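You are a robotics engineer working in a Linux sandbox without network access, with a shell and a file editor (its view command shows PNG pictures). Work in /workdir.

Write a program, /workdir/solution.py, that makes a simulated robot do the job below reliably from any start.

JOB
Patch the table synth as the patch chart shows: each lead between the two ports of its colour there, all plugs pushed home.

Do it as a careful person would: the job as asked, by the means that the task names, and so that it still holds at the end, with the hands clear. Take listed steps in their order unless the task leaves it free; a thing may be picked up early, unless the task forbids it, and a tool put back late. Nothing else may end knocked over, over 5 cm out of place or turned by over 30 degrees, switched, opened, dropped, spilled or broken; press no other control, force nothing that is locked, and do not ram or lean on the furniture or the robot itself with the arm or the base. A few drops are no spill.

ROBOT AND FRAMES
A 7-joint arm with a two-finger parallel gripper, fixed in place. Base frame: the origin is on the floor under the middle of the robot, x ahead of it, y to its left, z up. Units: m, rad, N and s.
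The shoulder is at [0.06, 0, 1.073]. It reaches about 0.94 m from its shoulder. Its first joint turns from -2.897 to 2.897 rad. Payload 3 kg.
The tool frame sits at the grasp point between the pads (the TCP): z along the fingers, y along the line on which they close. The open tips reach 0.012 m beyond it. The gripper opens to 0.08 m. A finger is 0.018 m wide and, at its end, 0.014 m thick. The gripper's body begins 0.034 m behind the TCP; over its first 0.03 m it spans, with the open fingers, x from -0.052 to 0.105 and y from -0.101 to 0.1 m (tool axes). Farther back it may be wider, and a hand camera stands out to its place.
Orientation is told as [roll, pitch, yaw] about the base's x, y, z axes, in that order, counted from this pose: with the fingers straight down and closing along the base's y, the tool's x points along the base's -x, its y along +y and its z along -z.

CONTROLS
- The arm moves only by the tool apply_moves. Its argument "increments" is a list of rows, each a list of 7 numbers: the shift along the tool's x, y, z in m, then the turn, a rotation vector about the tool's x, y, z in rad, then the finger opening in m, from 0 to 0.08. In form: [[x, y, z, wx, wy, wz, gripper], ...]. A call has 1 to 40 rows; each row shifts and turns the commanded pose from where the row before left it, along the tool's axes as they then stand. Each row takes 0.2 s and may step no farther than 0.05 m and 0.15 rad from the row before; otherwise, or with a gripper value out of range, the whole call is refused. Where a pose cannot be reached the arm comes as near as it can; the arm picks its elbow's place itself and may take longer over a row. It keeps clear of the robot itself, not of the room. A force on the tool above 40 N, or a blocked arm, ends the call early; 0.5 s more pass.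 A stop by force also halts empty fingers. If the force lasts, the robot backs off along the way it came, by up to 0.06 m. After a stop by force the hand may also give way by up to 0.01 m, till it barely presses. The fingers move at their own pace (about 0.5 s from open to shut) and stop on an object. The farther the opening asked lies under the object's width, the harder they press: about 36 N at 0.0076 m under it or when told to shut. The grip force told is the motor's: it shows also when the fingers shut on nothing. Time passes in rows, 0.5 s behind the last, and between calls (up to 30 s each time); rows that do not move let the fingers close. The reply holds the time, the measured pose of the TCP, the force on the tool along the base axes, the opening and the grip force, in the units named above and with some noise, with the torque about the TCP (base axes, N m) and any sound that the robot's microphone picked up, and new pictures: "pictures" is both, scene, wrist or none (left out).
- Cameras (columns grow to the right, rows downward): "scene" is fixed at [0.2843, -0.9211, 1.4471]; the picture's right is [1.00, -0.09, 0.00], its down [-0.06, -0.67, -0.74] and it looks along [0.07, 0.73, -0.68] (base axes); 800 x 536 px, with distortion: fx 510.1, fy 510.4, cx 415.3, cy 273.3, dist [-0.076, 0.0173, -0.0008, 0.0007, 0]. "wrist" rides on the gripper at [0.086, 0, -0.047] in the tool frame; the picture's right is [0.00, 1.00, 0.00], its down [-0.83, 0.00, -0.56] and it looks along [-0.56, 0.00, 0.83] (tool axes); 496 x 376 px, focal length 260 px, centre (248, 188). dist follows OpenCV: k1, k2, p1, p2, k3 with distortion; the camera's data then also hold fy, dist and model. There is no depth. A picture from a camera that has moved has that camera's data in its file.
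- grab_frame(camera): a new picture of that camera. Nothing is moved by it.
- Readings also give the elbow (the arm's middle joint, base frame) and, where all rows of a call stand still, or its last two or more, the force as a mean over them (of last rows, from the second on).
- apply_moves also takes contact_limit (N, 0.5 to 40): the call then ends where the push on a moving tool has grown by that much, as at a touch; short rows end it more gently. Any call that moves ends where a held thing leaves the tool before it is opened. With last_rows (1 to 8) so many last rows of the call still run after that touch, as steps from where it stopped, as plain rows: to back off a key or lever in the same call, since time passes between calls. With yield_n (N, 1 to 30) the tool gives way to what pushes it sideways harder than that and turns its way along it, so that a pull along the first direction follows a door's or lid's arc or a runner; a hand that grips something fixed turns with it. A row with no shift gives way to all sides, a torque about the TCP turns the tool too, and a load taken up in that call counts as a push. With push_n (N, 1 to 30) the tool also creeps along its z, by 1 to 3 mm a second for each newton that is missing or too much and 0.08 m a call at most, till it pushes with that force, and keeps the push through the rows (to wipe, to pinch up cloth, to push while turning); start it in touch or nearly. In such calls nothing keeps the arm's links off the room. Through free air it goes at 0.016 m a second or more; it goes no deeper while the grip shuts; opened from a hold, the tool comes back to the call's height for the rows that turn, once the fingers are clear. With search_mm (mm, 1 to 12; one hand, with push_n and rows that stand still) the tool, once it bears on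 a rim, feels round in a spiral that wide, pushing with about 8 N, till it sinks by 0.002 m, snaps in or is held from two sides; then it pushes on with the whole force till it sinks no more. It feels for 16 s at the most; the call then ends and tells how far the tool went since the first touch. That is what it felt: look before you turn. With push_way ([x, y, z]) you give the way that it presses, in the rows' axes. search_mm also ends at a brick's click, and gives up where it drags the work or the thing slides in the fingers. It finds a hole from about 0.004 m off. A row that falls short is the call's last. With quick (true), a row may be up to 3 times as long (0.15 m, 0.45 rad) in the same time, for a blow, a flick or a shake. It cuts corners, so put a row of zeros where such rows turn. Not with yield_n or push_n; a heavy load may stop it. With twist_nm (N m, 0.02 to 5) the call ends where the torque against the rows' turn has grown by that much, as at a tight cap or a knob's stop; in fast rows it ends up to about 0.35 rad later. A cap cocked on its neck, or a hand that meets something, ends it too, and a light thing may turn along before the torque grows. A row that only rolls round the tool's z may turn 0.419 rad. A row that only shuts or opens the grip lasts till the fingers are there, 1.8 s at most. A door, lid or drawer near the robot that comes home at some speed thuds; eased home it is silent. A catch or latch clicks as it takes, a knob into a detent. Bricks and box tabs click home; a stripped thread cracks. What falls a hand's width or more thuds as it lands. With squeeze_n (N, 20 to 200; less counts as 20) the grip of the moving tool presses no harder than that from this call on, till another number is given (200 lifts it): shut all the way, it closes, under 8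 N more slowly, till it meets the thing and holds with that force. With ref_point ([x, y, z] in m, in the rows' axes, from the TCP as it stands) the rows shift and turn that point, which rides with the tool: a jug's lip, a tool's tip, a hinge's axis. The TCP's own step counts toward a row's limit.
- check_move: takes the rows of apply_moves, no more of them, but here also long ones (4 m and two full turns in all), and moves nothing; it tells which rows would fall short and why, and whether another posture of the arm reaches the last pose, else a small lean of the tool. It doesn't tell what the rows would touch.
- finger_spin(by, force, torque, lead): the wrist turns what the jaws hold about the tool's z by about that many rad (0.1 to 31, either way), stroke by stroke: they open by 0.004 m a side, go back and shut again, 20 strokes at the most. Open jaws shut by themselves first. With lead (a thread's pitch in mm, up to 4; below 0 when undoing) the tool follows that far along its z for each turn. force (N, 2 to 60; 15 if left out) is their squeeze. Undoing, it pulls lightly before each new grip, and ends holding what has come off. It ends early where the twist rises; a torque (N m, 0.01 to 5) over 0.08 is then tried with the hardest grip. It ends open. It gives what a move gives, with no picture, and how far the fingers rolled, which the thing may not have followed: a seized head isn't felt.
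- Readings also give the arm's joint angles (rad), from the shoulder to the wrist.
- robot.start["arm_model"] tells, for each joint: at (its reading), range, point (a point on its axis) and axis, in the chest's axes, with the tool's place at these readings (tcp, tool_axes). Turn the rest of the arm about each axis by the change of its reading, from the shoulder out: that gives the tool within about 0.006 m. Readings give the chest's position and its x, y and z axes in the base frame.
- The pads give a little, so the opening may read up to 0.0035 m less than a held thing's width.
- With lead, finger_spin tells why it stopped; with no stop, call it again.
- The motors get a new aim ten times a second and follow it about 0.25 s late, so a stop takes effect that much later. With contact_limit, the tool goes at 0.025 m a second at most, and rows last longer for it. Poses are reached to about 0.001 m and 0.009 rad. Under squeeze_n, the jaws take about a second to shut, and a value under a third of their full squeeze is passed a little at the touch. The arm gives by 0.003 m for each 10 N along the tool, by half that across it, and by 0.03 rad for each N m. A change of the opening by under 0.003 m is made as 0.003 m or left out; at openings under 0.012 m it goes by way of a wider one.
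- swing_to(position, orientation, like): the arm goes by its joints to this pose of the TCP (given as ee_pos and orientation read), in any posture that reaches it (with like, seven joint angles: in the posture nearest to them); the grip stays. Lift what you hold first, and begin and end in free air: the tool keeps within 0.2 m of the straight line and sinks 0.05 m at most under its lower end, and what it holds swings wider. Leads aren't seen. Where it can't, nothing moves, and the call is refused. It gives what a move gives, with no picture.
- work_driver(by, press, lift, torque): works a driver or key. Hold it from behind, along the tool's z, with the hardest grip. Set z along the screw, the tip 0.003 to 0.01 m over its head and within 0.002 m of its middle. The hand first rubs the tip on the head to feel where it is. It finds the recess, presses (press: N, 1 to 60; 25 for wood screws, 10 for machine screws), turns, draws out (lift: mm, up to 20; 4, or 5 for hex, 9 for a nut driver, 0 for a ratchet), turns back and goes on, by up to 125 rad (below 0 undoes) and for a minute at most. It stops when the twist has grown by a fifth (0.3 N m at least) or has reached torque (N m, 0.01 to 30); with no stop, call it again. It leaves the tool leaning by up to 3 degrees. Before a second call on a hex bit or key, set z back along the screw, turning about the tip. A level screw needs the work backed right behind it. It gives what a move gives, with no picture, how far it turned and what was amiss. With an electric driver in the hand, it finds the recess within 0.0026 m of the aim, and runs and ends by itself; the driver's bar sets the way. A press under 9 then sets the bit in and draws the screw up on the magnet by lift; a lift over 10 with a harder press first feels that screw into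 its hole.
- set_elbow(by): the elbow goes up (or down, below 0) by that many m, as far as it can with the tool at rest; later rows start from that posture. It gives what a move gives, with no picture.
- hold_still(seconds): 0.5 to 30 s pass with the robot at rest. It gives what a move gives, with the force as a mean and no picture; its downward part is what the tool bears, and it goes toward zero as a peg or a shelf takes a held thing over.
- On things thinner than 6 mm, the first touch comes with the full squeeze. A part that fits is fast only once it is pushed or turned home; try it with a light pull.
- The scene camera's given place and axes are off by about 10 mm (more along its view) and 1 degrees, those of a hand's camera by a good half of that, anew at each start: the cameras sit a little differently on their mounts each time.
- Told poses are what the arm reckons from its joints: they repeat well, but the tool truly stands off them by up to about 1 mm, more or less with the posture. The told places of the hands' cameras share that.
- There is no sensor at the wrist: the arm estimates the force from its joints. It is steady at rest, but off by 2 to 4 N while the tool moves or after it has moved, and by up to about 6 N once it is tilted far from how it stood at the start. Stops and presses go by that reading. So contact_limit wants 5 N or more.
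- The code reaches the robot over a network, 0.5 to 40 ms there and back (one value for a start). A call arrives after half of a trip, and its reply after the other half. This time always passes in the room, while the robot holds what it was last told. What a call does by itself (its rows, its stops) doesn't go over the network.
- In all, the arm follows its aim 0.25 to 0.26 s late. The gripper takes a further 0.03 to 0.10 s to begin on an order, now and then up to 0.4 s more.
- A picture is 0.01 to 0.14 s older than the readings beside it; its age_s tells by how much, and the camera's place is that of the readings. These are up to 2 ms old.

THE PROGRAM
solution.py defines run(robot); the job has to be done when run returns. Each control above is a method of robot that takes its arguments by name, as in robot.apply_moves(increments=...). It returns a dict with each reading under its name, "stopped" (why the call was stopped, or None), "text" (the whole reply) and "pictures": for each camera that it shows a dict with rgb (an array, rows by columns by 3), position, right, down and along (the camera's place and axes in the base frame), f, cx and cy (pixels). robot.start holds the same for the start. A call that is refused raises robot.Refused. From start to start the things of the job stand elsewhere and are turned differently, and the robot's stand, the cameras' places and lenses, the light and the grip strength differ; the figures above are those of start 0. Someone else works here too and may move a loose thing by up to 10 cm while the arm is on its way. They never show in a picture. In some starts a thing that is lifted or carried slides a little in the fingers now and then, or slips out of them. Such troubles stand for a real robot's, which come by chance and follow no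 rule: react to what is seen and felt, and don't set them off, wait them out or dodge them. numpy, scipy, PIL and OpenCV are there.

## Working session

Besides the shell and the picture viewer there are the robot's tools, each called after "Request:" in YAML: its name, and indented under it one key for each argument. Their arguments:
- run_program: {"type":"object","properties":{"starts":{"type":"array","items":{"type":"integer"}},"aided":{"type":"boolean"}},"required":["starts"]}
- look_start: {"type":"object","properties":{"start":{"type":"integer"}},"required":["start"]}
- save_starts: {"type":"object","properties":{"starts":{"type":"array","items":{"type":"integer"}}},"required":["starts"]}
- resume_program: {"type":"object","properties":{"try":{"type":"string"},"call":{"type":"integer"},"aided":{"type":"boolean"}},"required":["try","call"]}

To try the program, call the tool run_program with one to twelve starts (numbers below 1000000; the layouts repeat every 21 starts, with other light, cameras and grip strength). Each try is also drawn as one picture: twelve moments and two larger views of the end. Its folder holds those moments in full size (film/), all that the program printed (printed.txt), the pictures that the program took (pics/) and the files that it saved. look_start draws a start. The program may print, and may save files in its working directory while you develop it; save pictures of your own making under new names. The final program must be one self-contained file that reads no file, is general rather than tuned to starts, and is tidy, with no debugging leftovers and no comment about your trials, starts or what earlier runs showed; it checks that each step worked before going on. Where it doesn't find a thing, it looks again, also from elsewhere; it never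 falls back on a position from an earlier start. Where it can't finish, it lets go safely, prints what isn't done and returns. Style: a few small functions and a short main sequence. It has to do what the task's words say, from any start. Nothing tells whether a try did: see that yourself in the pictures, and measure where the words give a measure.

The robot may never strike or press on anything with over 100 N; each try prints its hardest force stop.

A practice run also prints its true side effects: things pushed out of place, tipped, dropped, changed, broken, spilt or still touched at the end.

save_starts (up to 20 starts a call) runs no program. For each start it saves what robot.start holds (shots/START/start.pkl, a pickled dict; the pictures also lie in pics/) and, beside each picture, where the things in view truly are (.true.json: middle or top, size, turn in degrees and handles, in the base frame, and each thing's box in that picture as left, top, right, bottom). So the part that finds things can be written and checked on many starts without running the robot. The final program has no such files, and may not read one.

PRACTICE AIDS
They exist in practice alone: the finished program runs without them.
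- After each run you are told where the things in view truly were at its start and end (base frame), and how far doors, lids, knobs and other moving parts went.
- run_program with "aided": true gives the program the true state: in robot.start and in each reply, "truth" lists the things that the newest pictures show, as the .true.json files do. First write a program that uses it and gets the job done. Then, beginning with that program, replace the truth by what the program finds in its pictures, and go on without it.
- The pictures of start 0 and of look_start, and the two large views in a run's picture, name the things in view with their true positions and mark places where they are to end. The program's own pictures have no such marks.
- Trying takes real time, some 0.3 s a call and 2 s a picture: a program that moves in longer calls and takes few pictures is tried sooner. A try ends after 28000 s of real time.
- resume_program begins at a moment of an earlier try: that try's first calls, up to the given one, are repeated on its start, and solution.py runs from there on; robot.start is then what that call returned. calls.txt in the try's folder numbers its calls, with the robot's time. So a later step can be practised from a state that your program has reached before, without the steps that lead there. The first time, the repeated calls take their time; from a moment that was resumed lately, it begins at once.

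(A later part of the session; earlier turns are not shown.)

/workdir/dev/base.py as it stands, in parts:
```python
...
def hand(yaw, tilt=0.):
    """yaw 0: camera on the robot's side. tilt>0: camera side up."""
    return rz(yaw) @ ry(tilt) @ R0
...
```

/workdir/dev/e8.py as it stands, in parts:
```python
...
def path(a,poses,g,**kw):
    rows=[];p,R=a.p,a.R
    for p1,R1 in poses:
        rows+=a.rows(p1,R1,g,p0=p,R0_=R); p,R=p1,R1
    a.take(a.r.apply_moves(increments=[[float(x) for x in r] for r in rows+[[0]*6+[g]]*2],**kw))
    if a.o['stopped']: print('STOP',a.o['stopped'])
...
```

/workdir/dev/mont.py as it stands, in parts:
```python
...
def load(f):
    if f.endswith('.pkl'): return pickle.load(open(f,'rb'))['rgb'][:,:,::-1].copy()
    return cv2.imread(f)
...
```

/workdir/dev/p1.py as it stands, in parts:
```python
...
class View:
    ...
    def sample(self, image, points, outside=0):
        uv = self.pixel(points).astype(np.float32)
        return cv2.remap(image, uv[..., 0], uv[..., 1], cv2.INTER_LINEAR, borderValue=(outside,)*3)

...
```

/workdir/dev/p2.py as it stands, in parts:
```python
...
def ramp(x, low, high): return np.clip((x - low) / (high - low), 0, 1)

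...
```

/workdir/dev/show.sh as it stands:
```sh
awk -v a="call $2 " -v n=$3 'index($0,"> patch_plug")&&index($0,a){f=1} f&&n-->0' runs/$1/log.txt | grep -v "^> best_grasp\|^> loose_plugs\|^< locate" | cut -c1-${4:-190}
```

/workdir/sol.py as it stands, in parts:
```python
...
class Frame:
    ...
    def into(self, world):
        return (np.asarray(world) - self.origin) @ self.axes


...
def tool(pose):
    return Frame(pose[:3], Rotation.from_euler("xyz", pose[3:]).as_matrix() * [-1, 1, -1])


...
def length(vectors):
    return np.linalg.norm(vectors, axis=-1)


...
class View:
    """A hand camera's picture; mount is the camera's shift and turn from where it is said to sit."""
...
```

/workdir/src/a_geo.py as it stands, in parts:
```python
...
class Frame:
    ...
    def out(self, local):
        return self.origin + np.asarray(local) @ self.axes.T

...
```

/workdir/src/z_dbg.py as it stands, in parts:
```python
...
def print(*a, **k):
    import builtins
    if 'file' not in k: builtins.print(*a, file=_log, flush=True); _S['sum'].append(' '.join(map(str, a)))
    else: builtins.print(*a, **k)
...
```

View /workdir/runs/024_start66/film.png

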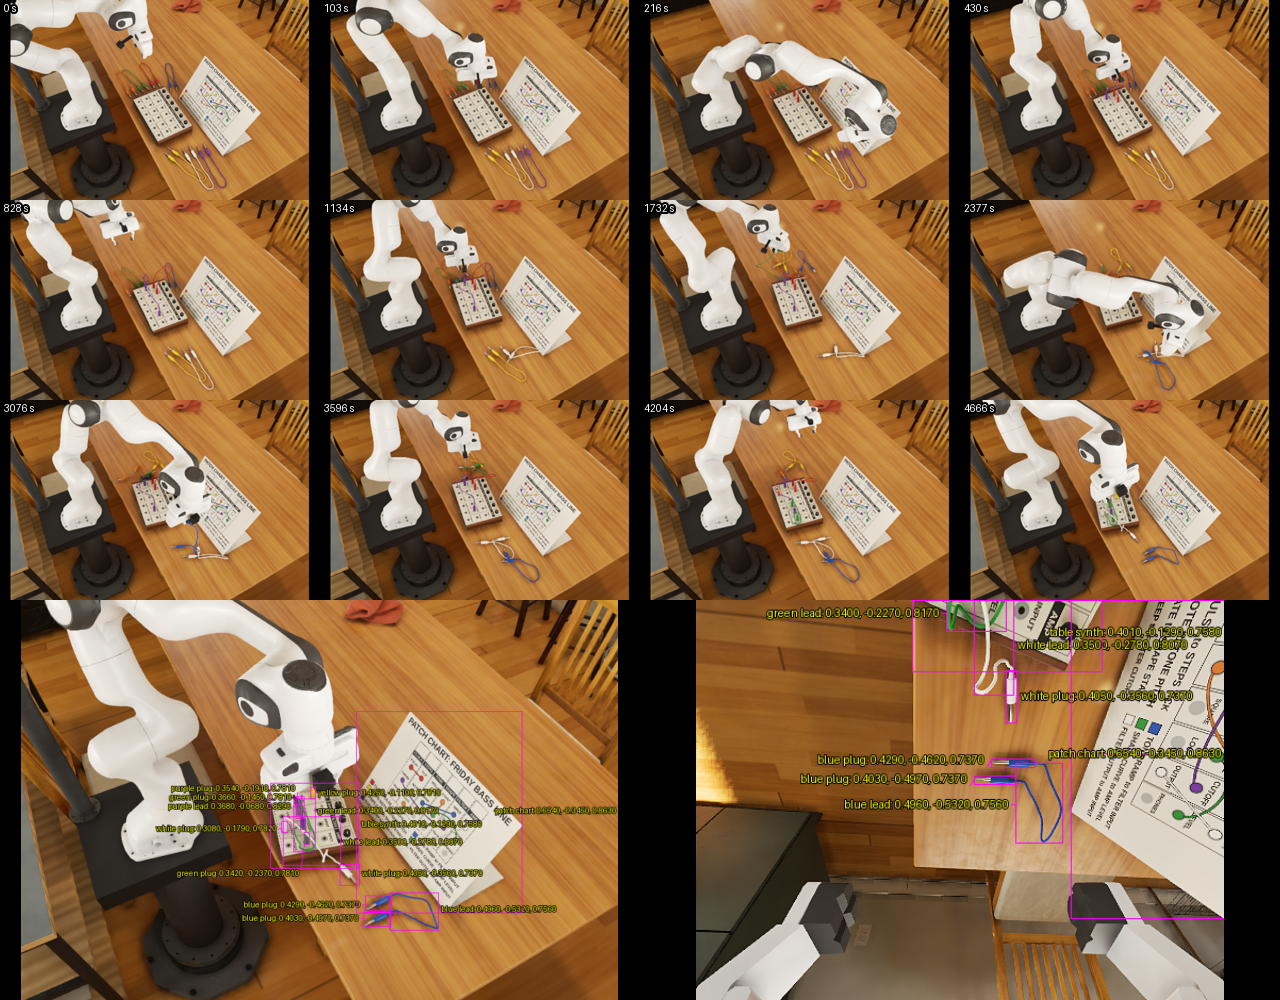

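```bash
cd /workdir && for r in 024_start22 024_start88 024_start133; do echo $r; awk '/  pic .*measure_tip/{p=$2; t=""} /truth in hand/{t=substr($0,index($0,"["))} /^< find_pin/{f=substr($0,12,32)} /^< measure_tip|^! measure_tip/{print p, t, "|", f, "|", substr($0,15,28)}' runs/$r/log.txt; done | cut -c1-150; cat dev/t7.py dev/mont.py
```

```text
024_start22
017_measure_tip  | [0.56797785, -0.0001, 0.0643] cp | [-0.0056 -0.0001  0.0625] cp
024_measure_tip  | [0.51427114, -0.0009, 0.0618] cp | [-0.0067 -0.0009  0.0613] cp
031_measure_tip [-0.0048 -0.0011  0.0246] 1 | [0.5963052, -0.0006, 0.0653] cpu | [-0.0043 -0.0006  0.0618] cp
038_measure_tip [-0.007  -0.0005  0.0265] 2 | [0.68514067, -0.0004, 0.0653] cp | [-0.0057 -0.0004  0.0636] cp
046_measure_tip [-0.0039 -0.0006  0.0261] 3 | [0.75477433, -0.0011, 0.0693] cp | [-0.0026 -0.0011  0.0635] cp
053_measure_tip [-0.0043 -0.0002  0.028 ] 3 | [0.6715775, -0.0006, 0.0853] cpu | [ 0.0067 -0.0005  0.0651] cp
056_measure_tip [-0.0035 -0.0008  0.0264] 7 | [0.67042905, -0.0016, 0.0743] cp | [ 0.0009 -0.0015  0.0636] cp
063_measure_tip [-0.0062 -0.001   0.0264] 1 | [0.7094171, -0.0011, 0.0823] cpu | [ 0.0057 -0.001   0.0638] cp
066_measure_tip [-0.0057 -0.0006  0.0267] 3 | [0.6391131, -0.0014, 0.0688] cpu | [-0.0033 -0.0013  0.064 ] cp
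073_measure_tip [-0.0042 -0.0002  0.0257] 1 | [0.6453035, -0.0006, 0.0668] cpu | [-0.0044 -0.0006  0.0634] cp
080_measure_tip [-0.0051  0.0002  0.0262] 0 | [0.7433464, -0.0001, 0.1283] cpu |  a plug does not stand in th
088_measure_tip [-0.0025 -0.0005  0.0223] 4 | [0.6775395, -0.0009, 0.0618] cpu | [-0.0054 -0.0009  0.0597] cp
095_measure_tip [-0.0029  0.0001  0.0258] 5 | [0.77562094, 0.0004, 0.0698] cpu | [-0.0022  0.0004  0.0634] cp
102_measure_tip [-0.004   0.0003  0.0286] 2 | [0.52705085, 0.0001, 0.0693] cpu | [-0.0042  0.0001  0.0656] cp
109_measure_tip [-0.0038  0.      0.0245] 1 | [0.736707, -0.0006, 0.0803] cpu  | [ 0.0055 -0.0005  0.0624] cp
112_measure_tip [-0.0026  0.0001  0.0245] 6 | [0.7524762, -0.0004, 0.0783] cpu | [ 0.0047 -0.0003  0.0618] cp
124_measure_tip [-0.0049  0.0007  0.0259] 3 | [0.8197097, -0.0006, 0.1288] cpu |  a plug does not stand in th
132_measure_tip [-0.0044  0.0009  0.026 ] 1 | [0.68710876, -0.0004, 0.0688] cp | [-0.003  -0.0004  0.0636] cp
139_measure_tip  | [0.60406077, -0.0004, 0.0843] cp | [ 0.0073 -0.0003  0.0633] cp
142_measure_tip  | [0.57342994, -0.0014, 0.0653] cp | [-0.0053 -0.0014  0.0631] cp
149_measure_tip  | [0.6445845, -0.0004, 0.0663] cpu | [-0.0055 -0.0004  0.0644] cp
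024_start88
017_measure_tip  | [0.5961997, -0.0001, 0.0643] cpu | [-0.0064 -0.0001  0.0635] cp
024_measure_tip  | [0.65560293, -0.0001, 0.0678] cp | [-0.0045 -0.0002  0.0646] cp
031_measure_tip [-0.0023  0.0007  0.0249] 6 | [0.7285583, 0.0006, 0.0728] cpu  | [0.0004 0.0002 0.0627] cpu 0
038_measure_tip [-0.0047  0.0001  0.0245] 1 | [0.71277803, 0.0001, 0.0648] cpu | [-0.0053  0.0001  0.0626] cp
051_measure_tip  | [0.4286239, -0.0009, 0.0673] cpu | [-0.0078 -0.0008  0.0684] cp
058_measure_tip [-0.0015 -0.0002  0.0259] 7 | [0.57431144, 0.0004, 0.0778] cpu | [ 0.0035 -0.0002  0.0631] cp
065_measure_tip [-0.0035 -0.      0.0224] 4 | [0.5614894, 0.0001, 0.0633] cpu  | [-0.0042  0.      0.0598] cp
072_measure_tip [-0.0049  0.0004  0.026 ] 1 | [0.66263145, 0.0004, 0.0668] cpu | [-0.004   0.0003  0.063 ] cp
079_measure_tip [-0.0033  0.0001  0.0236] 5 | [0.7071318, 0.0006, 0.0623] cpu  | [-0.0059  0.0006  0.0609] cp
086_measure_tip [-0.0043  0.0002  0.0263] 2 | [0.91997236, 0.0006, 0.0673] cpu | [-0.0042  0.0005  0.0637] cp
093_measure_tip [-0.0008  0.0003  0.0225] 10 | [0.49570286, 0.0004, 0.0648] cpu | [-0.0029  0.0002  0.0596] cp
100_measure_tip [-0.0043  0.0004  0.0249] 0 | [0.8000565, 0.0001, 0.0673] cpu  | [-0.0031 -0.      0.0623] cp
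112_measure_tip [-0.0043  0.0001  0.0255] 3 | [0.5492664, 0.0001, 0.0808] cpu  | [ 0.0053 -0.0006  0.0631] cp
115_measure_tip [-0.0051  0.0007  0.0256] 4 | [0.37722194, 0.0009, 0.0588] cpu | [-0.0106  0.0012  0.0631] cp
122_measure_tip  | [0.705911, 0.0004, 0.0838] cpu 0 | [ 0.0053 -0.0003  0.0657] cp
125_measure_tip  | [0.77019507, -0.0014, 0.0758] cp | [ 0.0011 -0.0017  0.0646] cp
132_measure_tip  | [0.846881, 0.0004, 0.0643] cpu 0 | [-0.0056  0.0004  0.0625] cp
024_start133
017_measure_tip [-0.0062 -0.0002  0.0273] 1 | [0.68951005, 0.0001, 0.0653] cpu | [-0.0057  0.0001  0.0637] cp
024_measure_tip [ 0.0019 -0.0001  0.0186] 6 | [0.85620093, 0.0001, 0.0733] cpu | [0.0175 0.0002 0.0551] cpu 0
027_measure_tip [ 0.0016 -0.0002  0.0189] 6 | [0.8503228, 0.0004, 0.0583] cpu  | [0.0072 0.0004 0.0548] cpu 0
034_measure_tip [-0.0018  0.0002  0.0267] 7 | [0.58207136, -0.0001, 0.0718] cp | [ 0.0004 -0.0001  0.0627] cp
041_measure_tip [ 0.0008 -0.0001  0.0176] 10 | [0.8082312, 0.0001, 0.0553] cpu  | [0.0054 0.0001 0.054 ] cpu 0
105_measure_tip [-0.0032 -0.0006  0.0282] 3 | [0.61643744, -0.0006, 0.0823] cp | [ 0.0057 -0.0005  0.0655] cp
108_measure_tip [-0.0028 -0.0008  0.0278] 3 | [0.7217999, -0.0014, 0.0713] cpu | [-0.0018 -0.0013  0.065 ] cp
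115_measure_tip  | [0.9136408, -0.0001, 0.0708] cpu | [-0.0043 -0.0001  0.0675] cp
122_measure_tip  | [0.77462023, -0.0001, 0.0693] cp | [-0.0022 -0.0001  0.0635] cp
129_measure_tip  | [0.5468809, -0.0011, 0.0573] cpu | [-0.0055 -0.0011  0.0555] cp
136_measure_tip  | [0.72564703, -0.0004, 0.0818] cp | [ 0.0064 -0.0003  0.0643] cp
139_measure_tip  | [0.6747229, -0.0011, 0.0808] cpu | [ 0.0063 -0.0009  0.0635] cp
142_measure_tip  | [0.6222544, -0.0019, 0.0658] cpu | [-0.0052 -0.0019  0.0636] cp
149_measure_tip  | [0.8637318, -0.0001, 0.0868] cpu | [ 0.0063 -0.      0.0688] cp
152_measure_tip  | [0.69657135, -0.0024, 0.0853] cp | [ 0.0059 -0.002   0.0679] cp
155_measure_tip  | [0.6381666, -0.0026, 0.0863] cpu | [ 0.0071 -0.0022  0.0671] cp
163_measure_tip  | [0.32048538, -0.0006, 0.0488] cp | [ 0.0026 -0.0007  0.0506] cp
176_measure_tip [-0.0035 -0.0005  0.0261] 5 | [0.5398539, -0.0001, 0.0633] cpu | [-0.0072 -0.0001  0.0634] cp
188_measure_tip [-0.0045 -0.0001  0.0265] 2 | [0.94045234, -0.0006, 0.0673] cp | [-0.0042 -0.0006  0.0639] cp
195_measure_tip [-0.004   0.0001  0.0262] 0 | [0.5887663, -0.0006, 0.0798] cpu | [ 0.0059 -0.0005  0.0632] cp
198_measure_tip [-0.0037  0.001   0.0252] 1 | [0.58644444, 0.0001, 0.0748] cpu | [0.0027 0.0001 0.0627] cpu 0
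201_measure_tip [-0.0043  0.0009  0.0247] 2 | [0.62082785, 0.0001, 0.0668] cpu | [-0.0032  0.0001  0.0623] cp
import sys,glob,pickle,time; sys.path.insert(0,'/workdir')
from sol import *
np.set_printoptions(precision=3,suppress=True,linewidth=200)
class R:
    start=pickle.load(open('shots/0/start.pkl','rb'))
    def check_move(s,**k): return {}
PATCH={'red':[(0,0),(1,0)],'yellow':[(1,1),(2,0)],'orange':[(1,2),(3,0)],'purple':[(0,1),(4,1)],'blue':[(2,1),(4,0)],'green':[(3,1),(5,1)],'white':[(4,2),(5,0)]}
def load(*files):
    j=Job(R()); ps=[pickle.load(open(f,'rb')) for f in files]
    p=ps[-1]; j.panel=level(*p['panel']); j.chart=Frame(*p['chart']); j.white=p['white']; j.patch=PATCH; j.seated=list(p['seated']); j.arm.pose=p['pose']; j.arm.mount=p['mount']
    return j,[View(p,p['mount']) for p in ps],ps
if __name__=='__main__':
  for d in sys.argv[1:]:
    j,V,ps=load(*sorted(glob.glob(d+'/*find_leads.pkl'))[:4]); it=iter([V[:2],V[2:]])
    j.survey=lambda *a: next(it)
    t=time.time(); j.find_leads(j.patch); print(d,round(time.time()-t,1),{c:len(v) for c,v in j.loose.items()})
    j.lanes = j.panel.into([plug[:3] for plugs in j.loose.values() for plug in plugs])
    left=list(PATCH)
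    while left:
        t=time.time(); c=j.next_lead(left); t=time.time()-t; sd=j.side_of(j.loose[c][0]); r=j.landing(c,PATCH[c],sd)
        print(' ',c,round(r[0],3),r[1],j.panel.into(r[2])[:2],round(t,1),end=';'); left.remove(c); j.loose[c]=[]
    print()
import sys, pickle, numpy as np, cv2
def load(f):
    if f.endswith('.pkl'): return pickle.load(open(f,'rb'))['rgb'][:,:,::-1].copy()
    return cv2.imread(f)
out, cols, sc = sys.argv[1], int(sys.argv[2]), float(sys.argv[3])
ims=[]
for f in sys.argv[4:]:
    crop=None
    if ':' in f: f,c=f.split(':'); crop=[int(v) for v in c.split(',')]
    im=load(f)
    if crop: im=im[crop[1]:crop[3],crop[0]:crop[2]]
    im=cv2.resize(im,None,fx=sc,fy=sc,interpolation=cv2.INTER_CUBIC if sc>1 else cv2.INTER_AREA)
    cv2.putText(im,f.split('/')[-1][:-4],(5,15),0,0.5,(255,0,255),1); ims.append(im)
h=max(i.shape[0] for i in ims); w=max(i.shape[1] for i in ims)
ims=[cv2.copyMakeBorder(i,0,h-i.shape[0],0,w-i.shape[1],0) for i in ims]
while len(ims)%cols: ims.append(np.zeros_like(ims[0]))
cv2.imwrite(out,np.vstack([np.hstack(ims[i:i+cols]) for i in range(0,len(ims),cols)]))
```

```bash
cd /workdir && r=runs/024_start22; c=190,120,310,330; python3 dev/mont.py v/a.png 6 2 $r/051_measure_tip.pkl:$c $r/052_measure_tip.pkl:$c $r/053_measure_tip.pkl:$c $r/078_measure_tip.pkl:$c $r/079_measure_tip.pkl:$c $r/080_measure_tip.pkl:$c $r/107_measure_tip.pkl:$c $r/108_measure_tip.pkl:$c $r/109_measure_tip.pkl:$c runs/024_start133/147_measure_tip.pkl:$c runs/024_start133/148_measure_tip.pkl:$c runs/024_start133/149_measure_tip.pkl:$c
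```

```text
(no output)
```

View /workdir/v/a.png

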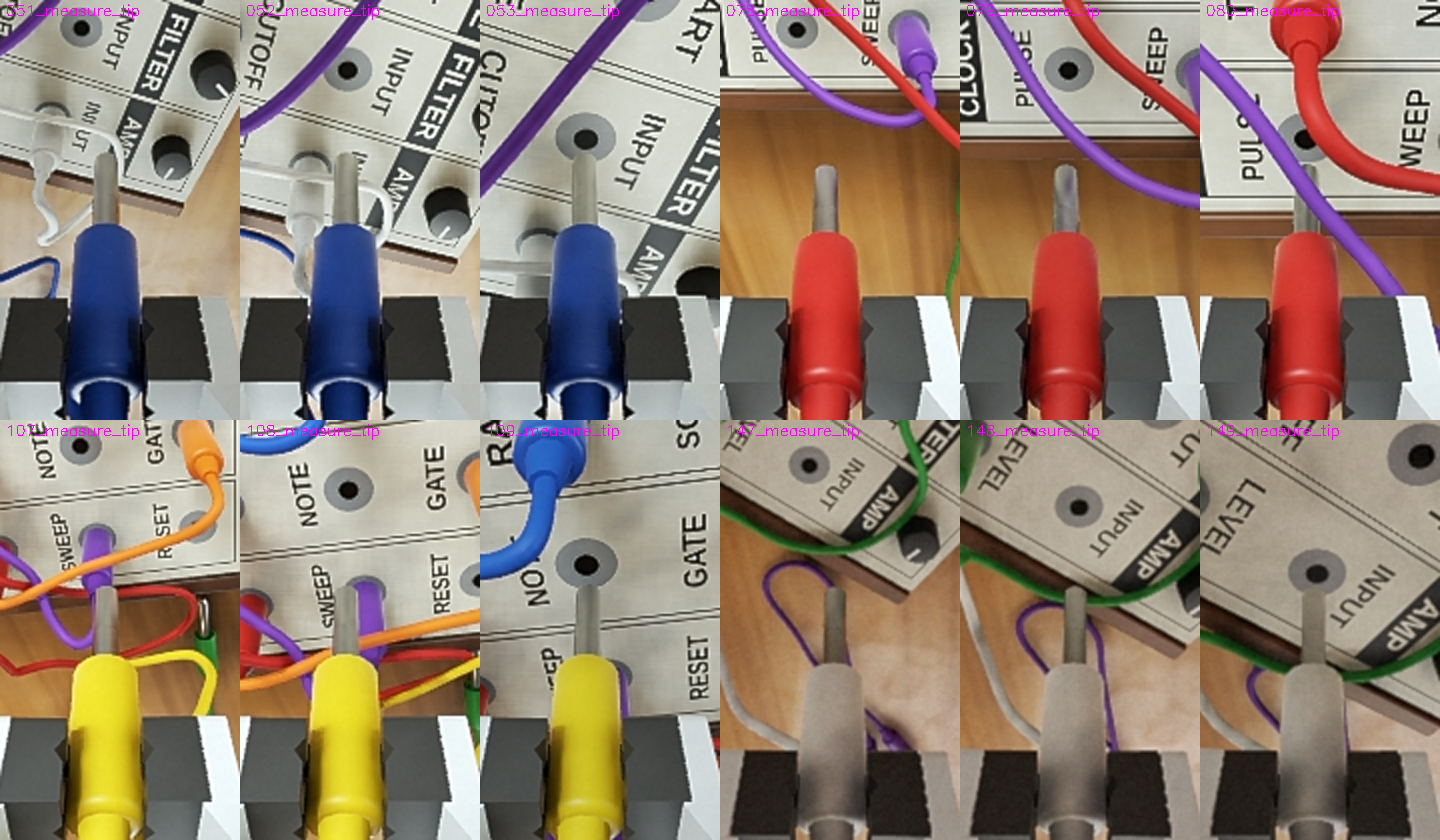

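```bash
cd /workdir && cat > dev/t11.py <<'EOF'
import sys,glob,pickle,re; sys.path.insert(0,'/workdir')
from sol import *
np.set_printoptions(precision=4,suppress=True,linewidth=200)
def triples(pattern='runs/02[34]_*'):
    for d in sorted(glob.glob(pattern)):
        cur=None
        for l in open(d+'/log.txt'):
            if l.startswith('> measure_tip'):
                v=[float(x) for x in re.findall(r'-?\d+\.\d*',l)]; cur=dict(d=d,x=v[0],pics=[],z=None)
            elif cur and l.startswith('  pic') and 'measure_tip' in l: cur['pics'].append(d+'/'+l.split()[1]+'.pkl')
            elif cur and "'contact_limit': 6" in l and cur['z'] is None and len(cur['pics'])==2:
                cur['z']=float(re.findall(r'-?\d+\.\d*',l)[2])
            elif cur and l.startswith('< find_pin'):
                cur['ps']=[pickle.load(open(f,'rb')) for f in cur['pics']]
                cur['z']-=cur['ps'][-1]['panel'][0][2]
                cur['shots']=[(View(p,p['mount']),tool(p['pose'])) for p in cur['ps']]
                yield cur; cur=None
def held(p):
    for t in p['truth'] or []:
        if 'plug' in t['name'] and p['colour'] in t['name'] and length(np.array(t['centre'])-p['pose'][:3])<0.035: return t
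if __name__=='__main__':
    T=list(triples()); print(len(T)); print(held(T[3]['ps'][0]))
    for c in T:
        h=[held(p) for p in c['ps']]
        if all(h):
            q=[tool(p['pose']).into(t['centre']) for p,t in zip(c['ps'],h)]
            print(c['pics'][-1][5:-16], np.round((q[1]-q[0])*1000,1), np.round((q[2]-q[1])*1000,1), [t['tilt'] for t in h], round((c['z']-q[2][2])*1000,1))
EOF
python3 dev/t11.py
```

```text
86
{'name': 'blue plug', 'centre': [0.413, -0.187, 0.915], 'size': [0.014, 0.014, 0.074], 'yaw': -41.0, 'tilt': 3, 'foot_top_z': [0.877, 0.952]}Traceback (most recent call last):
  File "/workdir/dev/t11.py", line 24, in <module>
    h=[held(p) for p in c['ps']]
       ~~~~^^^
  File "/workdir/dev/t11.py", line 20, in held
    if 'plug' in t['name'] and p['colour'] in t['name'] and length(np.array(t['centre'])-p['pose'][:3])<0.035: return t
                               ^^^^^^^^^^^^^^^^^^^^^^^^
TypeError: 'in <string>' requires string as left operand, not NoneType
```

```bash
cd /workdir && sed -i "s/and p\['colour'\] in t\['name'\] and/and (p['colour'] or '') in t['name'] and/" dev/t11.py && python3 dev/t11.py | tail -n +3
```

```text
023_start0/017 [ 1.1 -0.3 -0.1] [-0.1  0.2  0.1] [2, 2, 2] 37.8
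023_start0/028 [-0.3 -0.  -0.9] [ 0.5 -0.4  0.4] [7, 7, 7] 37.4
023_start0/031 [-0.5 -0.7  0.6] [ 0.6  0.6 -0.1] [2, 2, 3] 37.3
023_start0/034 [0.6 0.1 0.2] [-0.4 -0.6 -0.5] [3, 3, 3] 38.5
023_start0/042 [-0.3  0.1 -0.2] [ 0.6 -0.7 -0.3] [3, 4, 3] 37.9
023_start10/017 [ 0.1 -0.4  0.2] [ 0.3  0.2 -0.2] [0, 0, 2] 37.2
023_start9/021 [0.7 0.4 0.4] [0.3 0.1 0. ] [2, 2, 3] 36.6
023_start9/036 [-0.3  0.2 -0.5] [0.1 0.3 0.6] [2, 2, 2] 36.0
024_start133/017 [-0.2  0.5  0.4] [-0.  -0.4 -0.4] [1, 0, 1] 36.4
024_start133/024 [-0.4 -0.7  0.1] [ 0.3 -0.2 -0.6] [6, 6, 6] 36.5
024_start133/027 [-0.   0.2  0.1] [-0.7 -0.1  0.5] [5, 6, 6] 35.9
024_start133/034 [ 0.1 -0.2 -0.6] [0.5 0.4 0.3] [6, 6, 7] 36.0
024_start133/041 [0.3 0.2 0.2] [ 0.8 -0.2 -0.4] [10, 10, 10] 36.4
024_start133/105 [0.9 0.1 0. ] [-0.4 -0.6 -0.7] [2, 2, 3] 37.3
024_start133/108 [-0.   0.  -0.3] [ 0.7 -0.2  0.2] [4, 4, 3] 37.2
024_start133/115 [-0.3 -0.2  0.3] [0.8 0.5 0.8] [1, 1, 1] 36.7
024_start133/176 [-0.4 -0.3  0.3] [-0.1 -0.8 -0.5] [5, 4, 5] 37.3
024_start133/188 [0.6 0.7 0.4] [-1.   0.2 -0.7] [1, 1, 2] 37.4
024_start133/195 [-0.3  0.2 -0.4] [0.2 0.  0.5] [1, 1, 0] 37.0
024_start133/198 [0.5 1.  0.2] [ 0.  -0.1 -0.2] [1, 1, 1] 37.5
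024_start133/201 [-0.1  0.7  0.1] [-0.3 -0.  -0.3] [1, 1, 2] 37.6
024_start22/031 [-0.5 -0.  -0.7] [ 0.3 -0.4 -0.4] [1, 1, 1] 37.3
024_start22/038 [-0.8  0.1  0. ] [ 0.1 -0.6 -0.3] [1, 1, 2] 37.1
024_start22/046 [0.7 0.1 0.6] [ 0.3 -0.3 -0.8] [2, 2, 3] 37.4
024_start22/053 [ 0.3  0.2 -0.5] [ 0.4 -0.2  0.5] [3, 3, 3] 37.1
024_start22/056 [-0.4 -0.4 -0.6] [ 0.8  0.4 -0.2] [6, 6, 7] 37.3
024_start22/063 [-0.2 -0.6 -0. ] [-0.3 -0.3 -0.8] [0, 0, 1] 37.4
024_start22/066 [ 0.6  0.8 -0.2] [-0.5 -0.4 -0.4] [2, 2, 3] 37.3
024_start22/073 [-0.5  0.6 -0.4] [ 0.5 -0.4 -0.7] [0, 0, 1] 37.7
024_start22/080 [-0.5  0.4 -0.6] [ 0.   0.3 -0.5] [0, 1, 0] 37.9
024_start22/088 [-0.4 -0.2 -0.2] [ 0.3 -0.6  0.1] [4, 4, 4] 37.5
024_start22/095 [ 0.2 -0.7 -0.6] [ 0.7  0.3 -0.4] [3, 3, 5] 37.6
024_start22/102 [-0.9  0.  -0.1] [ 0.5 -0.2  0.1] [2, 2, 2] 37.0
024_start22/109 [ 0.1 -0.4  0.1] [ 0.8 -0.1 -1.1] [0, 0, 1] 37.9
024_start22/112 [-0.3  0.4 -0.5] [ 0.1 -0.3 -0. ] [5, 5, 6] 37.4
024_start22/124 [ 0.2 -1.1  0.2] [0.9 1.  0.9] [1, 0, 3] 37.2
024_start22/132 [ 0.4 -0.2  0.4] [ 0.8  1.4 -0.6] [1, 1, 1] 37.6
024_start66/017 [ 0.3 -0.1  0.5] [ 0.2  0.3 -0.3] [0, 0, 1] 37.1
024_start66/024 [ 0.7 -0.2  0.7] [-0.3  0.7 -0.1] [1, 1, 1] 36.9
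024_start66/031 [0.4 0.2 0.6] [-0.   0.3 -0.5] [3, 3, 4] 36.9
024_start66/038 [-0.5  0.5  0.4] [ 0.8 -0.3 -0.3] [4, 4, 5] 37.0
024_start66/046 [-0.7  0.2  0.7] [ 0.7  0.5 -1. ] [2, 2, 2] 37.5
024_start66/329 [ 0.5 -0.3  0.3] [-0.8  0.4 -0.1] [2, 2, 2] 37.0
024_start66/332 [-0.3  0.1 -0.5] [ 0.4  0.1 -0.1] [4, 5, 5] 37.4
024_start66/361 [0.3 0.3 0.2] [ 0.1  0.5 -0.6] [2, 2, 2] 37.6
024_start66/373 [-0.2  1.  -0.5] [-0.3 -0.3  0.3] [0, 0, 1] 37.7
024_start88/031 [ 0.1 -0.3 -0.2] [ 0.4  1.3 -1. ] [4, 5, 6] 37.8
024_start88/038 [ 0.1 -0.2  1.1] [ 0.8  0.6 -1.2] [1, 0, 1] 38.1
024_start88/051 [-0.  -0.1 -0.3] [-0.7 -0.4 -0.6] [0, 1, 2] 37.8
024_start88/058 [-0.5  0.3 -0.1] [ 0.8 -0.4 -0.4] [6, 6, 7] 37.2
024_start88/065 [ 0.2 -0.6  0.1] [-0.   0.  -0.5] [4, 4, 4] 37.4
024_start88/072 [-0.5 -0.2 -0.6] [0.1 1.  0.2] [1, 1, 1] 37.0
024_start88/079 [ 0.4  0.  -0. ] [-0.   0.5 -0.3] [5, 5, 5] 37.3
024_start88/086 [ 0.1  0.2 -0.5] [ 0.4 -0.2  0.1] [2, 2, 2] 37.4
024_start88/093 [ 0.7 -0.9 -0.3] [-0.4  0.8 -0.8] [9, 10, 10] 37.1
024_start88/100 [ 0.4 -0.4 -0. ] [-0.6  0.3 -0.2] [0, 0, 0] 37.4
024_start88/112 [ 0.4  0.6 -0.9] [ 0.1  0.2 -0. ] [3, 3, 3] 37.6
024_start88/115 [ 0.4  0.  -0.1] [-0.2  0.5  0.1] [4, 4, 4] 37.5
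```

```bash
cd /workdir && cat > dev/t12.py <<'EOF'
import sys; sys.path.insert(0,'/workdir/dev')
from t11 import *
def find_pin2(shots, x):
    step = 0.00025
    ys, zs = np.arange(-27, 28) * step, np.arange(0.012, 0.11, step)
    plane = np.stack([np.full((len(zs), len(ys)), x), *np.meshgrid(ys, zs)], -1)
    images = np.log([view.sample(view.rgb, hand.out(plane)).astype(np.float32) + 10 for view, hand in shots])
    across = ramp(length(images[:, :, 8:] - images[:, :, :-8]), 0.03, 0.3)
    sides = np.median(np.minimum(across[:, :, 25:], across[:, :, :-25]), 0)
    along = ramp(length(np.roll(images, 6, 1) - np.roll(images, -6, 1)), 0.03, 0.3).mean(0)
    ends = cv2.blur(along, (15, 1))[:, 16:-17]
    alike = cv2.blur(ramp(np.ptp(images, axis=0).mean(-1), 0.3, 0.08), (15, 1))[:, 16:-17]
    totals = np.cumsum(sides + W[0] * alike - W[1], 0)
    gains = (totals - np.minimum.accumulate(totals)) / 96
    score = (gains + W[2] * ends) * (zs > 0.04)[:, None]
    row, column = np.unravel_index(score.argmax(), score.shape)
    return score.max(), ys[column] + 16.5 * step, zs[row]
def tip_of(c, f):
    s,y,end=f(c['shots'],c['x']); eye = c['shots'][-1][1].into(c['shots'][-1][0].camera.origin)
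    ray = np.array([c['x'], y, end - 0.0016]) - eye
    return s, eye + ray * (c['z'] - eye[2]) / ray[2], end
W=[0,0.35,0.1]
if __name__=='__main__':
    T=list(triples())
    for c in T:
        h=[held(p) for p in c['ps']]; c['opts']=None
        if all(h):
            q=np.mean([tool(p['pose']).into(t['centre']) for p,t in zip(c['ps'],h)],0); tl=np.radians(np.mean([t['tilt'] for t in h]))
            c['opts']=(q,0.037*np.sin(tl))
    def ev(f,show=False):
        es=[]
        for c in T:
            s,t,end=tip_of(c,f)
            if c['opts']:
                q,d=c['opts']; e=length(t[:2]-q[:2])-d; es.append(e)
                if show and abs(e)>0.0015: print(c['pics'][-1][5:-16],round(s,2),t,q,round(d,4),round(e,4))
            elif show and abs(t[0]+0.0052)>0.002: print('  ?',c['pics'][-1][5:-16],round(s,2),t)
        es=np.abs(es)*1000; return np.round([es.mean(),np.median(es),(es>1.5).sum(),(es>3).sum()],2)
    print('old',ev(find_pin))
    for w in ([0,.35,0],[0,.35,.1],[0,.35,.2],[0,.5,.2],[.5,.6,.1],[.5,.75,.1],[.5,.75,.2],[1,1,.1],[1,1,.2],[1,1,.3]):
        W[:]=w; print(w,ev(find_pin2))
    W[:]=[.5,.75,.2]; ev(find_pin2,True)
EOF
python3 dev/t12.py
```

```text
old [ 3.23  0.88 16.   13.  ]
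[0, 0.35, 0] [ 1.4   0.79 14.    8.  ]
[0, 0.35, 0.1] [0.95 0.59 6.   3.  ]
[0, 0.35, 0.2] [1.17 0.62 9.   5.  ]
[0, 0.5, 0.2] [0.87 0.62 6.   2.  ]
[0.5, 0.6, 0.1] [0.74 0.61 4.   1.  ]
[0.5, 0.75, 0.1] [0.99 0.59 3.   1.  ]
[0.5, 0.75, 0.2] [0.98 0.56 4.   1.  ]
[1, 1, 0.1] [1.64 0.66 6.   3.  ]
[1, 1, 0.2] [1.44 0.62 6.   2.  ]
[1, 1, 0.3] [1.45 0.64 5.   2.  ]
023_start0/042 0.58 [-0.0072 -0.0006  0.0642] [-0.0029 -0.0001  0.0266] 0.0022 0.0021
  ? 023_start10/038 0.81 [-0.0073 -0.0004  0.0711]
  ? 023_start5/025 0.79 [-0.0011 -0.0007  0.064 ]
024_start133/115 1.12 [-0.0049  0.0011  0.0675] [-0.0039 -0.0008  0.0302] 0.0006 0.0015
  ? 024_start133/122 0.95 [-0.002  -0.0001  0.0635]
  ? 024_start133/149 0.81 [-0.0001 -0.0006  0.0688]
  ? 024_start133/152 0.68 [-0.0002 -0.0022  0.0679]
  ? 024_start133/155 0.44 [ 0.0001 -0.0022  0.0671]
  ? 024_start133/163 0.3 [ 0.0024 -0.0002  0.0506]
024_start22/073 0.88 [-0.0022 -0.0006  0.0634] [-0.0044 -0.0002  0.0263] 0.0002 0.002
  ? 024_start66/049 0.2 [ 0.0135 -0.0023  0.0735]
024_start66/332 0.54 [-0.031  -0.0012  0.0699] [-0.0061  0.0015  0.0327] 0.003 0.022
  ? 024_start66/347 0.67 [ 0.0002 -0.0007  0.0597]
  ? 024_start66/380 0.79 [0.0003 0.0005 0.0686]
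  ? 024_start88/122 0.64 [-0.001   0.0006  0.0657]
  ? 024_start88/125 0.85 [ 0.0006 -0.0017  0.0646]
```

```bash
cd /workdir && cat > dev/t13.py <<'EOF'
import sys; sys.path.insert(0,'/workdir/dev')
import t12
from t12 import *
W[:]=[.5,.65,.15]
T=[c for c in triples() if any(k in c['pics'][-1] for k in sys.argv[1:])]
cols=[]
for c in T:
    s,t,end=tip_of(c,find_pin2); step=0.0002
    ys, zs = np.arange(-36, 37) * step, np.arange(0.1,0.02, -step)
    plane = np.stack([np.full((len(zs), len(ys)), c['x']), *np.meshgrid(ys, zs)], -1)
    im=np.hstack([v.sample(v.rgb,h.out(plane)) for v,h in c['shots']])[:,:,::-1].copy()
    r=int((0.1-end)/step)
    for k in range(3): cv2.line(im,(k*73,r),(k*73+12,r),(255,0,255),1); cv2.line(im,(k*73+60,r),(k*73+72,r),(255,0,255),1)
    cv2.putText(im,c['pics'][-1][9:-16]+f' {t[0]*1000:.1f}',(2,12),0,0.45,(255,0,255),1); im[:,-2:]=0; cols.append(im)
while len(cols)%6: cols.append(cols[0]*0)
cv2.imwrite('v/a.png',np.vstack([np.hstack(cols[i:i+6]) for i in range(0,len(cols),6)]))
EOF
python3 dev/t13.py 133/149 66/332 22/073 t0/042 88/122 133/115 133/163 66/049 66/347 66/380 t5/025 133/155
```

```text
(no output)
```

View /workdir/v/a.png

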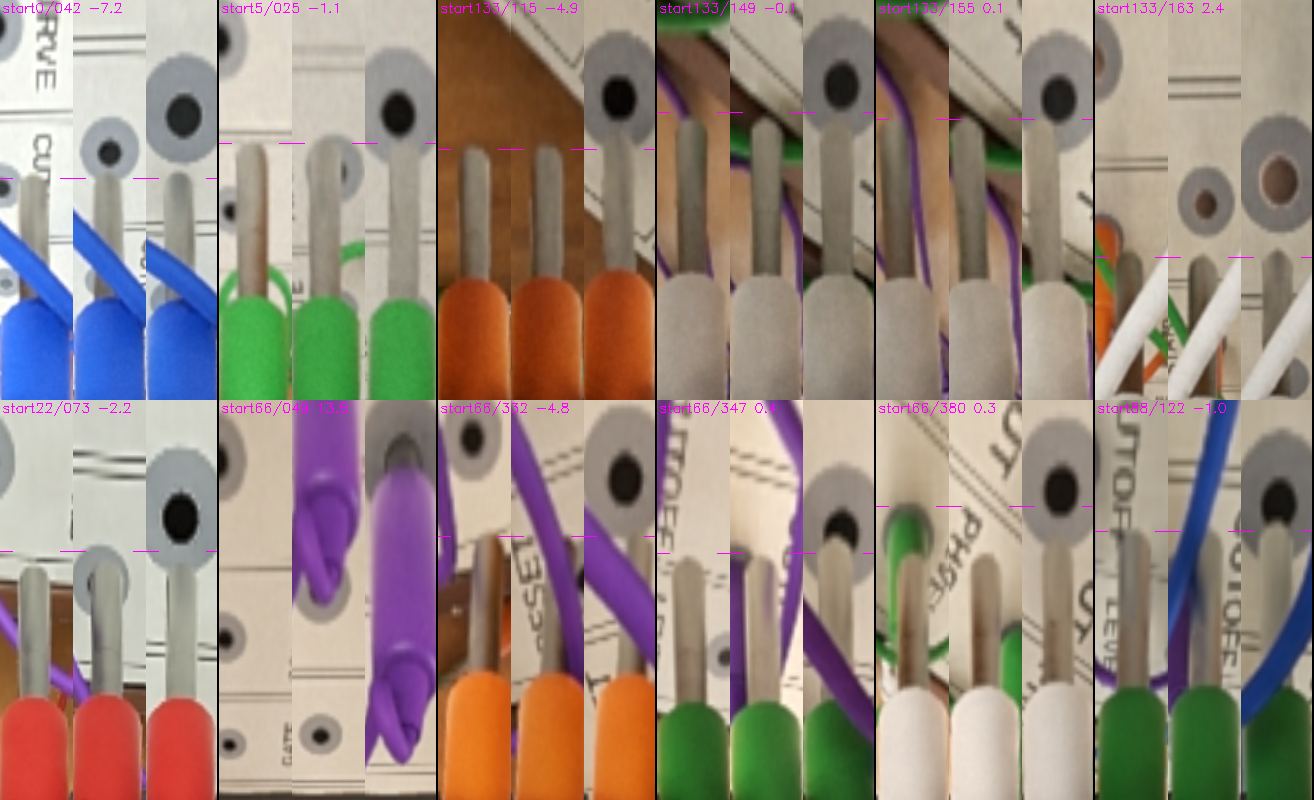

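```bash
cd /workdir && grep -l "^BACK" runs/*/log.txt; for f in $(grep -l "^BACK" runs/*/log.txt); do echo $f; awk '/^BACK/{printf "\n%s: ", $2} /truth in hand/{t=substr($0,index($0,"["))} /^< measure_tip|^! /{printf "%s | %s ", t, substr($0,15,27); t=""} /push_n/{printf (/snap/?"!":"p")}' $f | cut -c1-170; echo; done | head -90
```

```text
runs/019_start0/log.txt
runs/019_start14/log.txt
runs/019_start5/log.txt
runs/019_start9/log.txt
runs/019_start0/log.txt

0.003:  | oose plug is in sight  | se plug is in sight  | no loose plug is in sight 
0.007: [-0.005   0.0005  0.0275] 3 | [-0.006   0.0001  0.0653] c p!
0.011: [-0.0045 -0.0002  0.0296] 1 | [-0.006   0.0004  0.0693] c p!
0.003:  | [-0.006   0.0009  0.0608] c !
0.007:  | [-0.006  -0.0001  0.0618] c ppp!
0.011:  | [-0.006  -0.0004  0.0683] c p!
0.003: [-0.0071 -0.0001  0.0254] 1 | [-0.006   0.0004  0.0663] c p!
0.007:  | [-0.006   0.0004  0.0648] c p!
0.011:  | [-0.006   0.0004  0.0653] c p!

runs/019_start14/log.txt

0.003:  | [-0.006  -0.0004  0.0613] c p!
0.007:  | [-0.006  -0.0001  0.0683] c p!
0.011: [-0.0036 -0.0004  0.0294] 1 | [-0.006  -0.0004  0.0728] c p!
0.003: [-0.007  -0.0001  0.0244] 2 | [-0.006  -0.0001  0.0623] c p!
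0.007:  | ing lies in the fingers' wa  | something lies in the finge 
0.011:  | [-0.006   0.0014  0.0718] c pp!
0.003: [-0.0068  0.0002  0.0242] 1 | [-0.006  -0.0004  0.0618] c p!
0.007:  | there is no room to take a   | is no room to take a plug  | there is no room to take a  
0.011:  | there is no room to take a   | is no room to take a plug  | there is no room to take a  
0.003: [-0.0067  0.      0.0245] 2 | [-0.006  -0.0006  0.0618] c pp!

runs/019_start5/log.txt

0.003:  | [-0.006  -0.0006  0.0668] c ppppppppppppppppp |  plug does not snap home  | a plug does not snap home 
0.007:  | [-0.006  -0.0001  0.0648] c p!
0.011:  | ing lies in the fingers' wa  | something lies in the finge 
0.003: [-0.0062  0.0001  0.0228] 0 | [-0.006  -0.0004  0.0613] c p!
0.007: [-0.0066 -0.0003  0.0281] 1 | [-0.006  -0.0004  0.0658] c !
0.011:  | ing lies in the fingers' wa  | something lies in the finge 
0.003:  | ing lies in the fingers' wa  | something lies in the finge 
0.007: [-0.013  -0.0002  0.0036] 110 | [-0.006  -0.0034  0.0748] c pppppppppppppppppppppppppppppppppppppppppppppppppppppppppppppppppppppppppppppp |  plug does not snap ho
0.011:  | ere is no room to turn a pl  | there is no room to turn a  
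0.003:  | ing lies in the fingers' wa  | something lies in the finge 

runs/019_start9/log.txt

0.003:  | [-0.006  -0.0001  0.0603] c !
0.007:  | [-0.006   0.0009  0.0658] c pp!
0.011:  |  the arm falls short of a p  | the arm falls short of a po 
0.003: [-0.0071 -0.0007  0.0265] 1 | [-0.006   0.0006  0.0628] c pp!
0.007:  | there is no room to take a   | is no room to take a plug  | there is no room to take a  
0.011: [-0.0039 -0.0004  0.0288] 4 | [-0.006   0.0006  0.0648] c p!
0.003: [-0.007   0.0001  0.0268] 1 | [-0.006   0.0009  0.0633] c p!
0.007:  | [-0.006  -0.0001  0.0648] c p!
0.011:  | [-0.006  -0.0001  0.0648] c pp!
0.003: [-0.0062 -0.0002  0.0251] 2 | [-0.006   0.0011  0.0618] c !
```

```bash
cd /workdir && bash dev/show.sh 024_start133 179 75 200 | grep -v "^  pic\|^> pick\|^> locate\|truth in\|find_pin\|^! pick\|^! patch"; bash dev/show.sh 024_start88 551 40 220 | grep -v "^  pic\|^> pick\|^> locate\|truth in\|find_pin\|^! pick\|^! patch" | head -24
```

```text
> patch_plug [blue] call 179 t 310.2 q [0.651, 0.094, -0.237, 2.506, 0.237, 0.555, -1.768]
< loose_plugs [[0.9373, [0.3496 0.415  0.7365 1.5568 0.    ]]] cpu 0.5
< best_grasp [[0.3495 0.408  0.743  0.     0.     1.5568], 0.0230, [0.3496 0.415  0.7365 1.5568 0.    ], [[0.     0.     0.0065], [-1. -0.  0.]]] cpu 0.3
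< loose_plugs [[0.9093, [0.3498 0.4162 0.7365 1.5628 0.    ]]] cpu 0.3
< best_grasp [[0.3497 0.4092 0.743  0.     0.     1.5628], 0.0230, [0.3498 0.4162 0.7365 1.5628 0.    ], [[0.     0.     0.0065], [-1. -0.  0.]]] cpu 0.3
> take [[0.3497 0.4092 0.743  0.     0.     1.5628]] call 189 t 326.0 q [0.909, 0.326, 0.038, 2.393, -0.038, 0.426, -0.578]
< pick [[0.     0.     0.0065], [-1. -0.  0.]] cpu 1.3
> stand_up [[0.     0.     0.0065], [-1. -0.  0.]] call 194 t 334.1 q [0.901, 0.435, 0.045, 2.367, -0.063, 0.342, -0.565]
< stand_up [0.0057 0.     0.0605] cpu 0.1
> measure_tip [[4, 0], [0.0057 0.     0.0605], -0.9480, 0.0110] call 199 t 352.3 q [1.145, 0.185, -0.401, 2.52, 0.183, 0.454, 1.532]
   205 {'contact_limit': 6} [0.5727, 0.1339, 0.8285] [0.005, -0.002, -0.944] F [0.0, 0.4, -0.6] 0.0134  stopped in row 7: the force on the tool changed by as much as was asked; th
< measure_tip [0.0054 0.0001 0.054 ] cpu 0.4
blue on purpose
> put_down [blue] call 209 t 366.4 q [0.801, 0.417, -0.515, 2.241, 0.379, 0.565, 0.953]
   219 {'contact_limit': 10, 'squeeze_n': 20} [0.4284, 0.4508, 0.7836] [-0.005, 0.003, 1.785] F [0.3, -1.4, -0.2] 0.0138  stopped in row 3: the force on the tool changed by as much as was asked; th
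> patch_plug [blue] call 223 t 408.8 q [0.906, 0.194, -0.504, 2.049, 0.009, 1.312, -0.23]
< loose_plugs [[0.8285, [0.4796 0.4115 0.7365 3.0728 0.    ]]] cpu 1.1
! best_grasp: there is no room for the fingers
blue there is no room for the fingers
> put_down [blue] call 227 t 414.4 q [0.911, 0.543, -0.398, 1.679, 0.733, 1.3, 0.827]
> tow [blue] call 231 t 424.5 q [0.843, 0.183, -0.44, 2.054, -0.007, 1.312, -0.215]
< best_grasp [[0.4439 0.3548 0.8045 0.     0.     0.3926], 0.0140, 0.1477, 0.0000] cpu 0.4
> take [[0.4439 0.3548 0.8045 0.     0.     0.3926], 0.0050] call 238 t 432.8 q [0.911, 0.225, -0.18, 2.032, -0.136, 0.915, -1.368]
> put_down [blue, 0.1477, 0.0000] call 243 t 445.4 q [1.016, 0.443, -0.239, 2.299, 0.253, 0.422, 0.178]
   245 {'contact_limit': 10, 'squeeze_n': 20} [0.4187, 0.374, 0.9335] [0.003, 0.005, 0.766] F [2.8, -5.2, -2.5] 0.0035  stopped in row 10: the force on the tool changed by as much as was asked; t
   256 {} [0.3871, 0.3558, 0.9042] [0.003, -0.002, 2.122] F [5.9, -9.7, -7.4] 0.0301  None
> patch_plug [blue] call 256 t 471.3 q [0.955, 0.089, -0.126, 2.45, 0.023, 0.606, -1.312]
   257 {} [0.3555, 0.3518, 0.9435] [-0.012, 0.543, -0.441] F [3.9, -8.9, -5.7] 0.0794  None
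   259 {} [0.4554, 0.4084, 0.9439] [-0.007, 0.553, -0.519] F [-3.2, -10.1, -7.7] 0.0787  None
< loose_plugs [[0.5279, [0.5585 0.3951 0.7301 1.8697 1.1486]]] cpu 1.4
! best_grasp: there is no room for the fingers
blue there is no room for the fingers
> patch_plug [yellow] call 551 t 1009.1 q [1.77, 0.209, -1.086, 2.498, 0.457, 0.583, -1.728]
< loose_plugs [[0.8055, [0.3159 0.4795 0.7356 1.7003 0.    ]]] cpu 2.1
< best_grasp [[0.3168 0.4726 0.7421 0.     0.     1.7003], 0.0230, [0.3159 0.4795 0.7356 1.7003 0.    ], [[0.     0.     0.0065], [-1. -0.  0.]]] cpu 0.4
< loose_plugs [[0.9546, [0.3149 0.4802 0.7356 1.7186 0.    ]]] cpu 0.8
< best_grasp [[0.316  0.4733 0.7421 0.     0.     1.7186], 0.0230, [0.3149 0.4802 0.7356 1.7186 0.    ], [[0.     0.     0.0065], [-1.  0.  0.]]] cpu 0.4
> take [[0.316  0.4733 0.7421 0.     0.     1.7186]] call 561 t 1027.0 q [1.77, 0.517, -0.656, 2.231, 0.597, 0.569, -1.037]
< pick [[0.     0.     0.0065], [-1.  0.  0.]] cpu 3.9
> stand_up [[0.     0.     0.0065], [-1.  0.  0.]] call 565 t 1035.0 q [1.714, 0.614, -0.581, 2.192, 0.684, 0.525, -1.119]
  reach 567 apply_moves [2.866, -0.602, -2.143, 2.587, -0.473, 0.208, 2.07] out of reach, approached as far as the arm can: row 1 (row 1: joint 1, 7 at its end (1 is at the shoulder); short by 0.005 m and 0.0 rad)
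  reach 568 apply_moves [2.868, -0.604, -2.147, 2.588, -0.475, 0.204, 2.07] out of reach, approached as far as the arm can: row 1 (row 1: joint 1, 7 at its end (1 is at the shoulder); short by 0.027 m and 0.0 rad)
  reach 569 apply_moves [2.859, -0.618, -2.145, 2.583, -0.476, 0.216, 2.056] out of reach, approached as far as the arm can: row 1 (row 1: joint 1, 7 at its end (1 is at the shoulder); short by 0.026 m and 0.0 rad)
  reach 570 apply_moves [2.864, -0.618, -2.15, 2.581, -0.476, 0.215, 2.056] out of reach, approached as far as the arm can: row 1 (row 1: joint 1, 7 at its end (1 is at the shoulder); short by 0.025 m and 0.017 rad)
! stand_up: the arm falls short of a pose
yellow the arm falls short of a pose
> put_down [yellow] call 570 t 1046.3 q [2.864, -0.618, -2.15, 2.581, -0.476, 0.215, 2.056]
  reach 573 apply_moves [2.857, -1.696, -1.548, 2.121, -1.67, 1.651, 1.693] out of reach, approached as far as the arm can: row 5 (row 5: joint 1, 2 at its end (1 is at the shoulder); short by 0.004 m and 0.052 rad)
  reach 574 apply_moves [2.855, -1.693, -1.55, 2.119, -1.669, 1.648, 1.674] out of reach, approached as far as the arm can: row 1 (row 1: joint 1, 2 at its end (1 is at the shoulder); short by 0.004 m and 0.07 rad)
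  reach 575 apply_moves [2.859, -1.691, -1.55, 2.114, -1.669, 1.648, 1.662] out of reach, approached as far as the arm can: row 1 (row 1: joint 1, 2 at its end (1 is at the shoulder); short by 0.004 m and 0.052 rad)
  reach 576 apply_moves [2.857, -1.691, -1.552, 2.112, -1.669, 1.644, 1.642] out of reach, approached as far as the arm can: row 1 (row 1: joint 1, 2 at its end (1 is at the shoulder); short by 0.004 m and 0.052 rad)
  reach 577 apply_moves [2.859, -1.691, -1.552, 2.107, -1.663, 1.642, 1.62] out of reach, approached as far as the arm can: row 1 (row 1: joint 1, 2 at its end (1 is at the shoulder); short by 0.004 m and 0.052 rad)
  reach 578 apply_moves [2.857, -1.691, -1.553, 2.105, -1.663, 1.639, 1.604] out of reach, approached as far as the arm can: row 1 (row 1: joint 1, 2 at its end (1 is at the shoulder); short by 0.004 m and 0.052 rad)
  reach 579 apply_moves [2.859, -1.689, -1.557, 2.103, -1.667, 1.635, 1.587] out of reach, approached as far as the arm can: row 1 (row 1: joint 1, 2 at its end (1 is at the shoulder); short by 0.004 m and 0.052 rad)
  reach 580 apply_moves [2.857, -1.689, -1.557, 2.101, -1.665, 1.635, 1.576] out of reach, approached as far as the arm can: row 1 (row 1: joint 1, 2 at its end (1 is at the shoulder); short by 0.004 m and 0.052 rad)
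  reach 581 apply_moves [2.855, -1.662, -1.578, 2.098, -1.655, 1.593, 1.515] out of reach, approached as far as the arm can: row 2 (row 2: joint 1 at its end (1 is at the shoulder); short by 0.006 m and 0.052 rad)
```

```bash
cd /workdir && r=runs/024_start133; ls $r | sed -n '34,60p' | tr '\n' ' '; python3 dev/mont.py v/a.png 4 0.68 $r/035_*.pkl $r/039_*.pkl $r/042_*.pkl $r/043_*.pkl $r/044_*.pkl $r/046_*.pkl $r/047_*.pkl $r/048_*.pkl $r/049_*.pkl $r/050_*.pkl $r/051_*.pkl $r/052_*.pkl
```

```text
034_measure_tip.pkl 035_locate.pkl 036_locate.pkl 037_pick.pkl 038_pick.pkl 039_measure_tip.pkl 040_measure_tip.pkl 041_measure_tip.pkl 042_.pkl 043_locate.pkl 044_locate.pkl 045_.pkl 046_tow.pkl 047_tow.pkl 048_tow.pkl 049_locate.pkl 050_locate.pkl 051_.pkl 052_.pkl 053_.pkl 054_.pkl 055_.pkl 056_tow.pkl 057_tow.pkl 058_tow.pkl 059_.pkl 060_.pkl 
```

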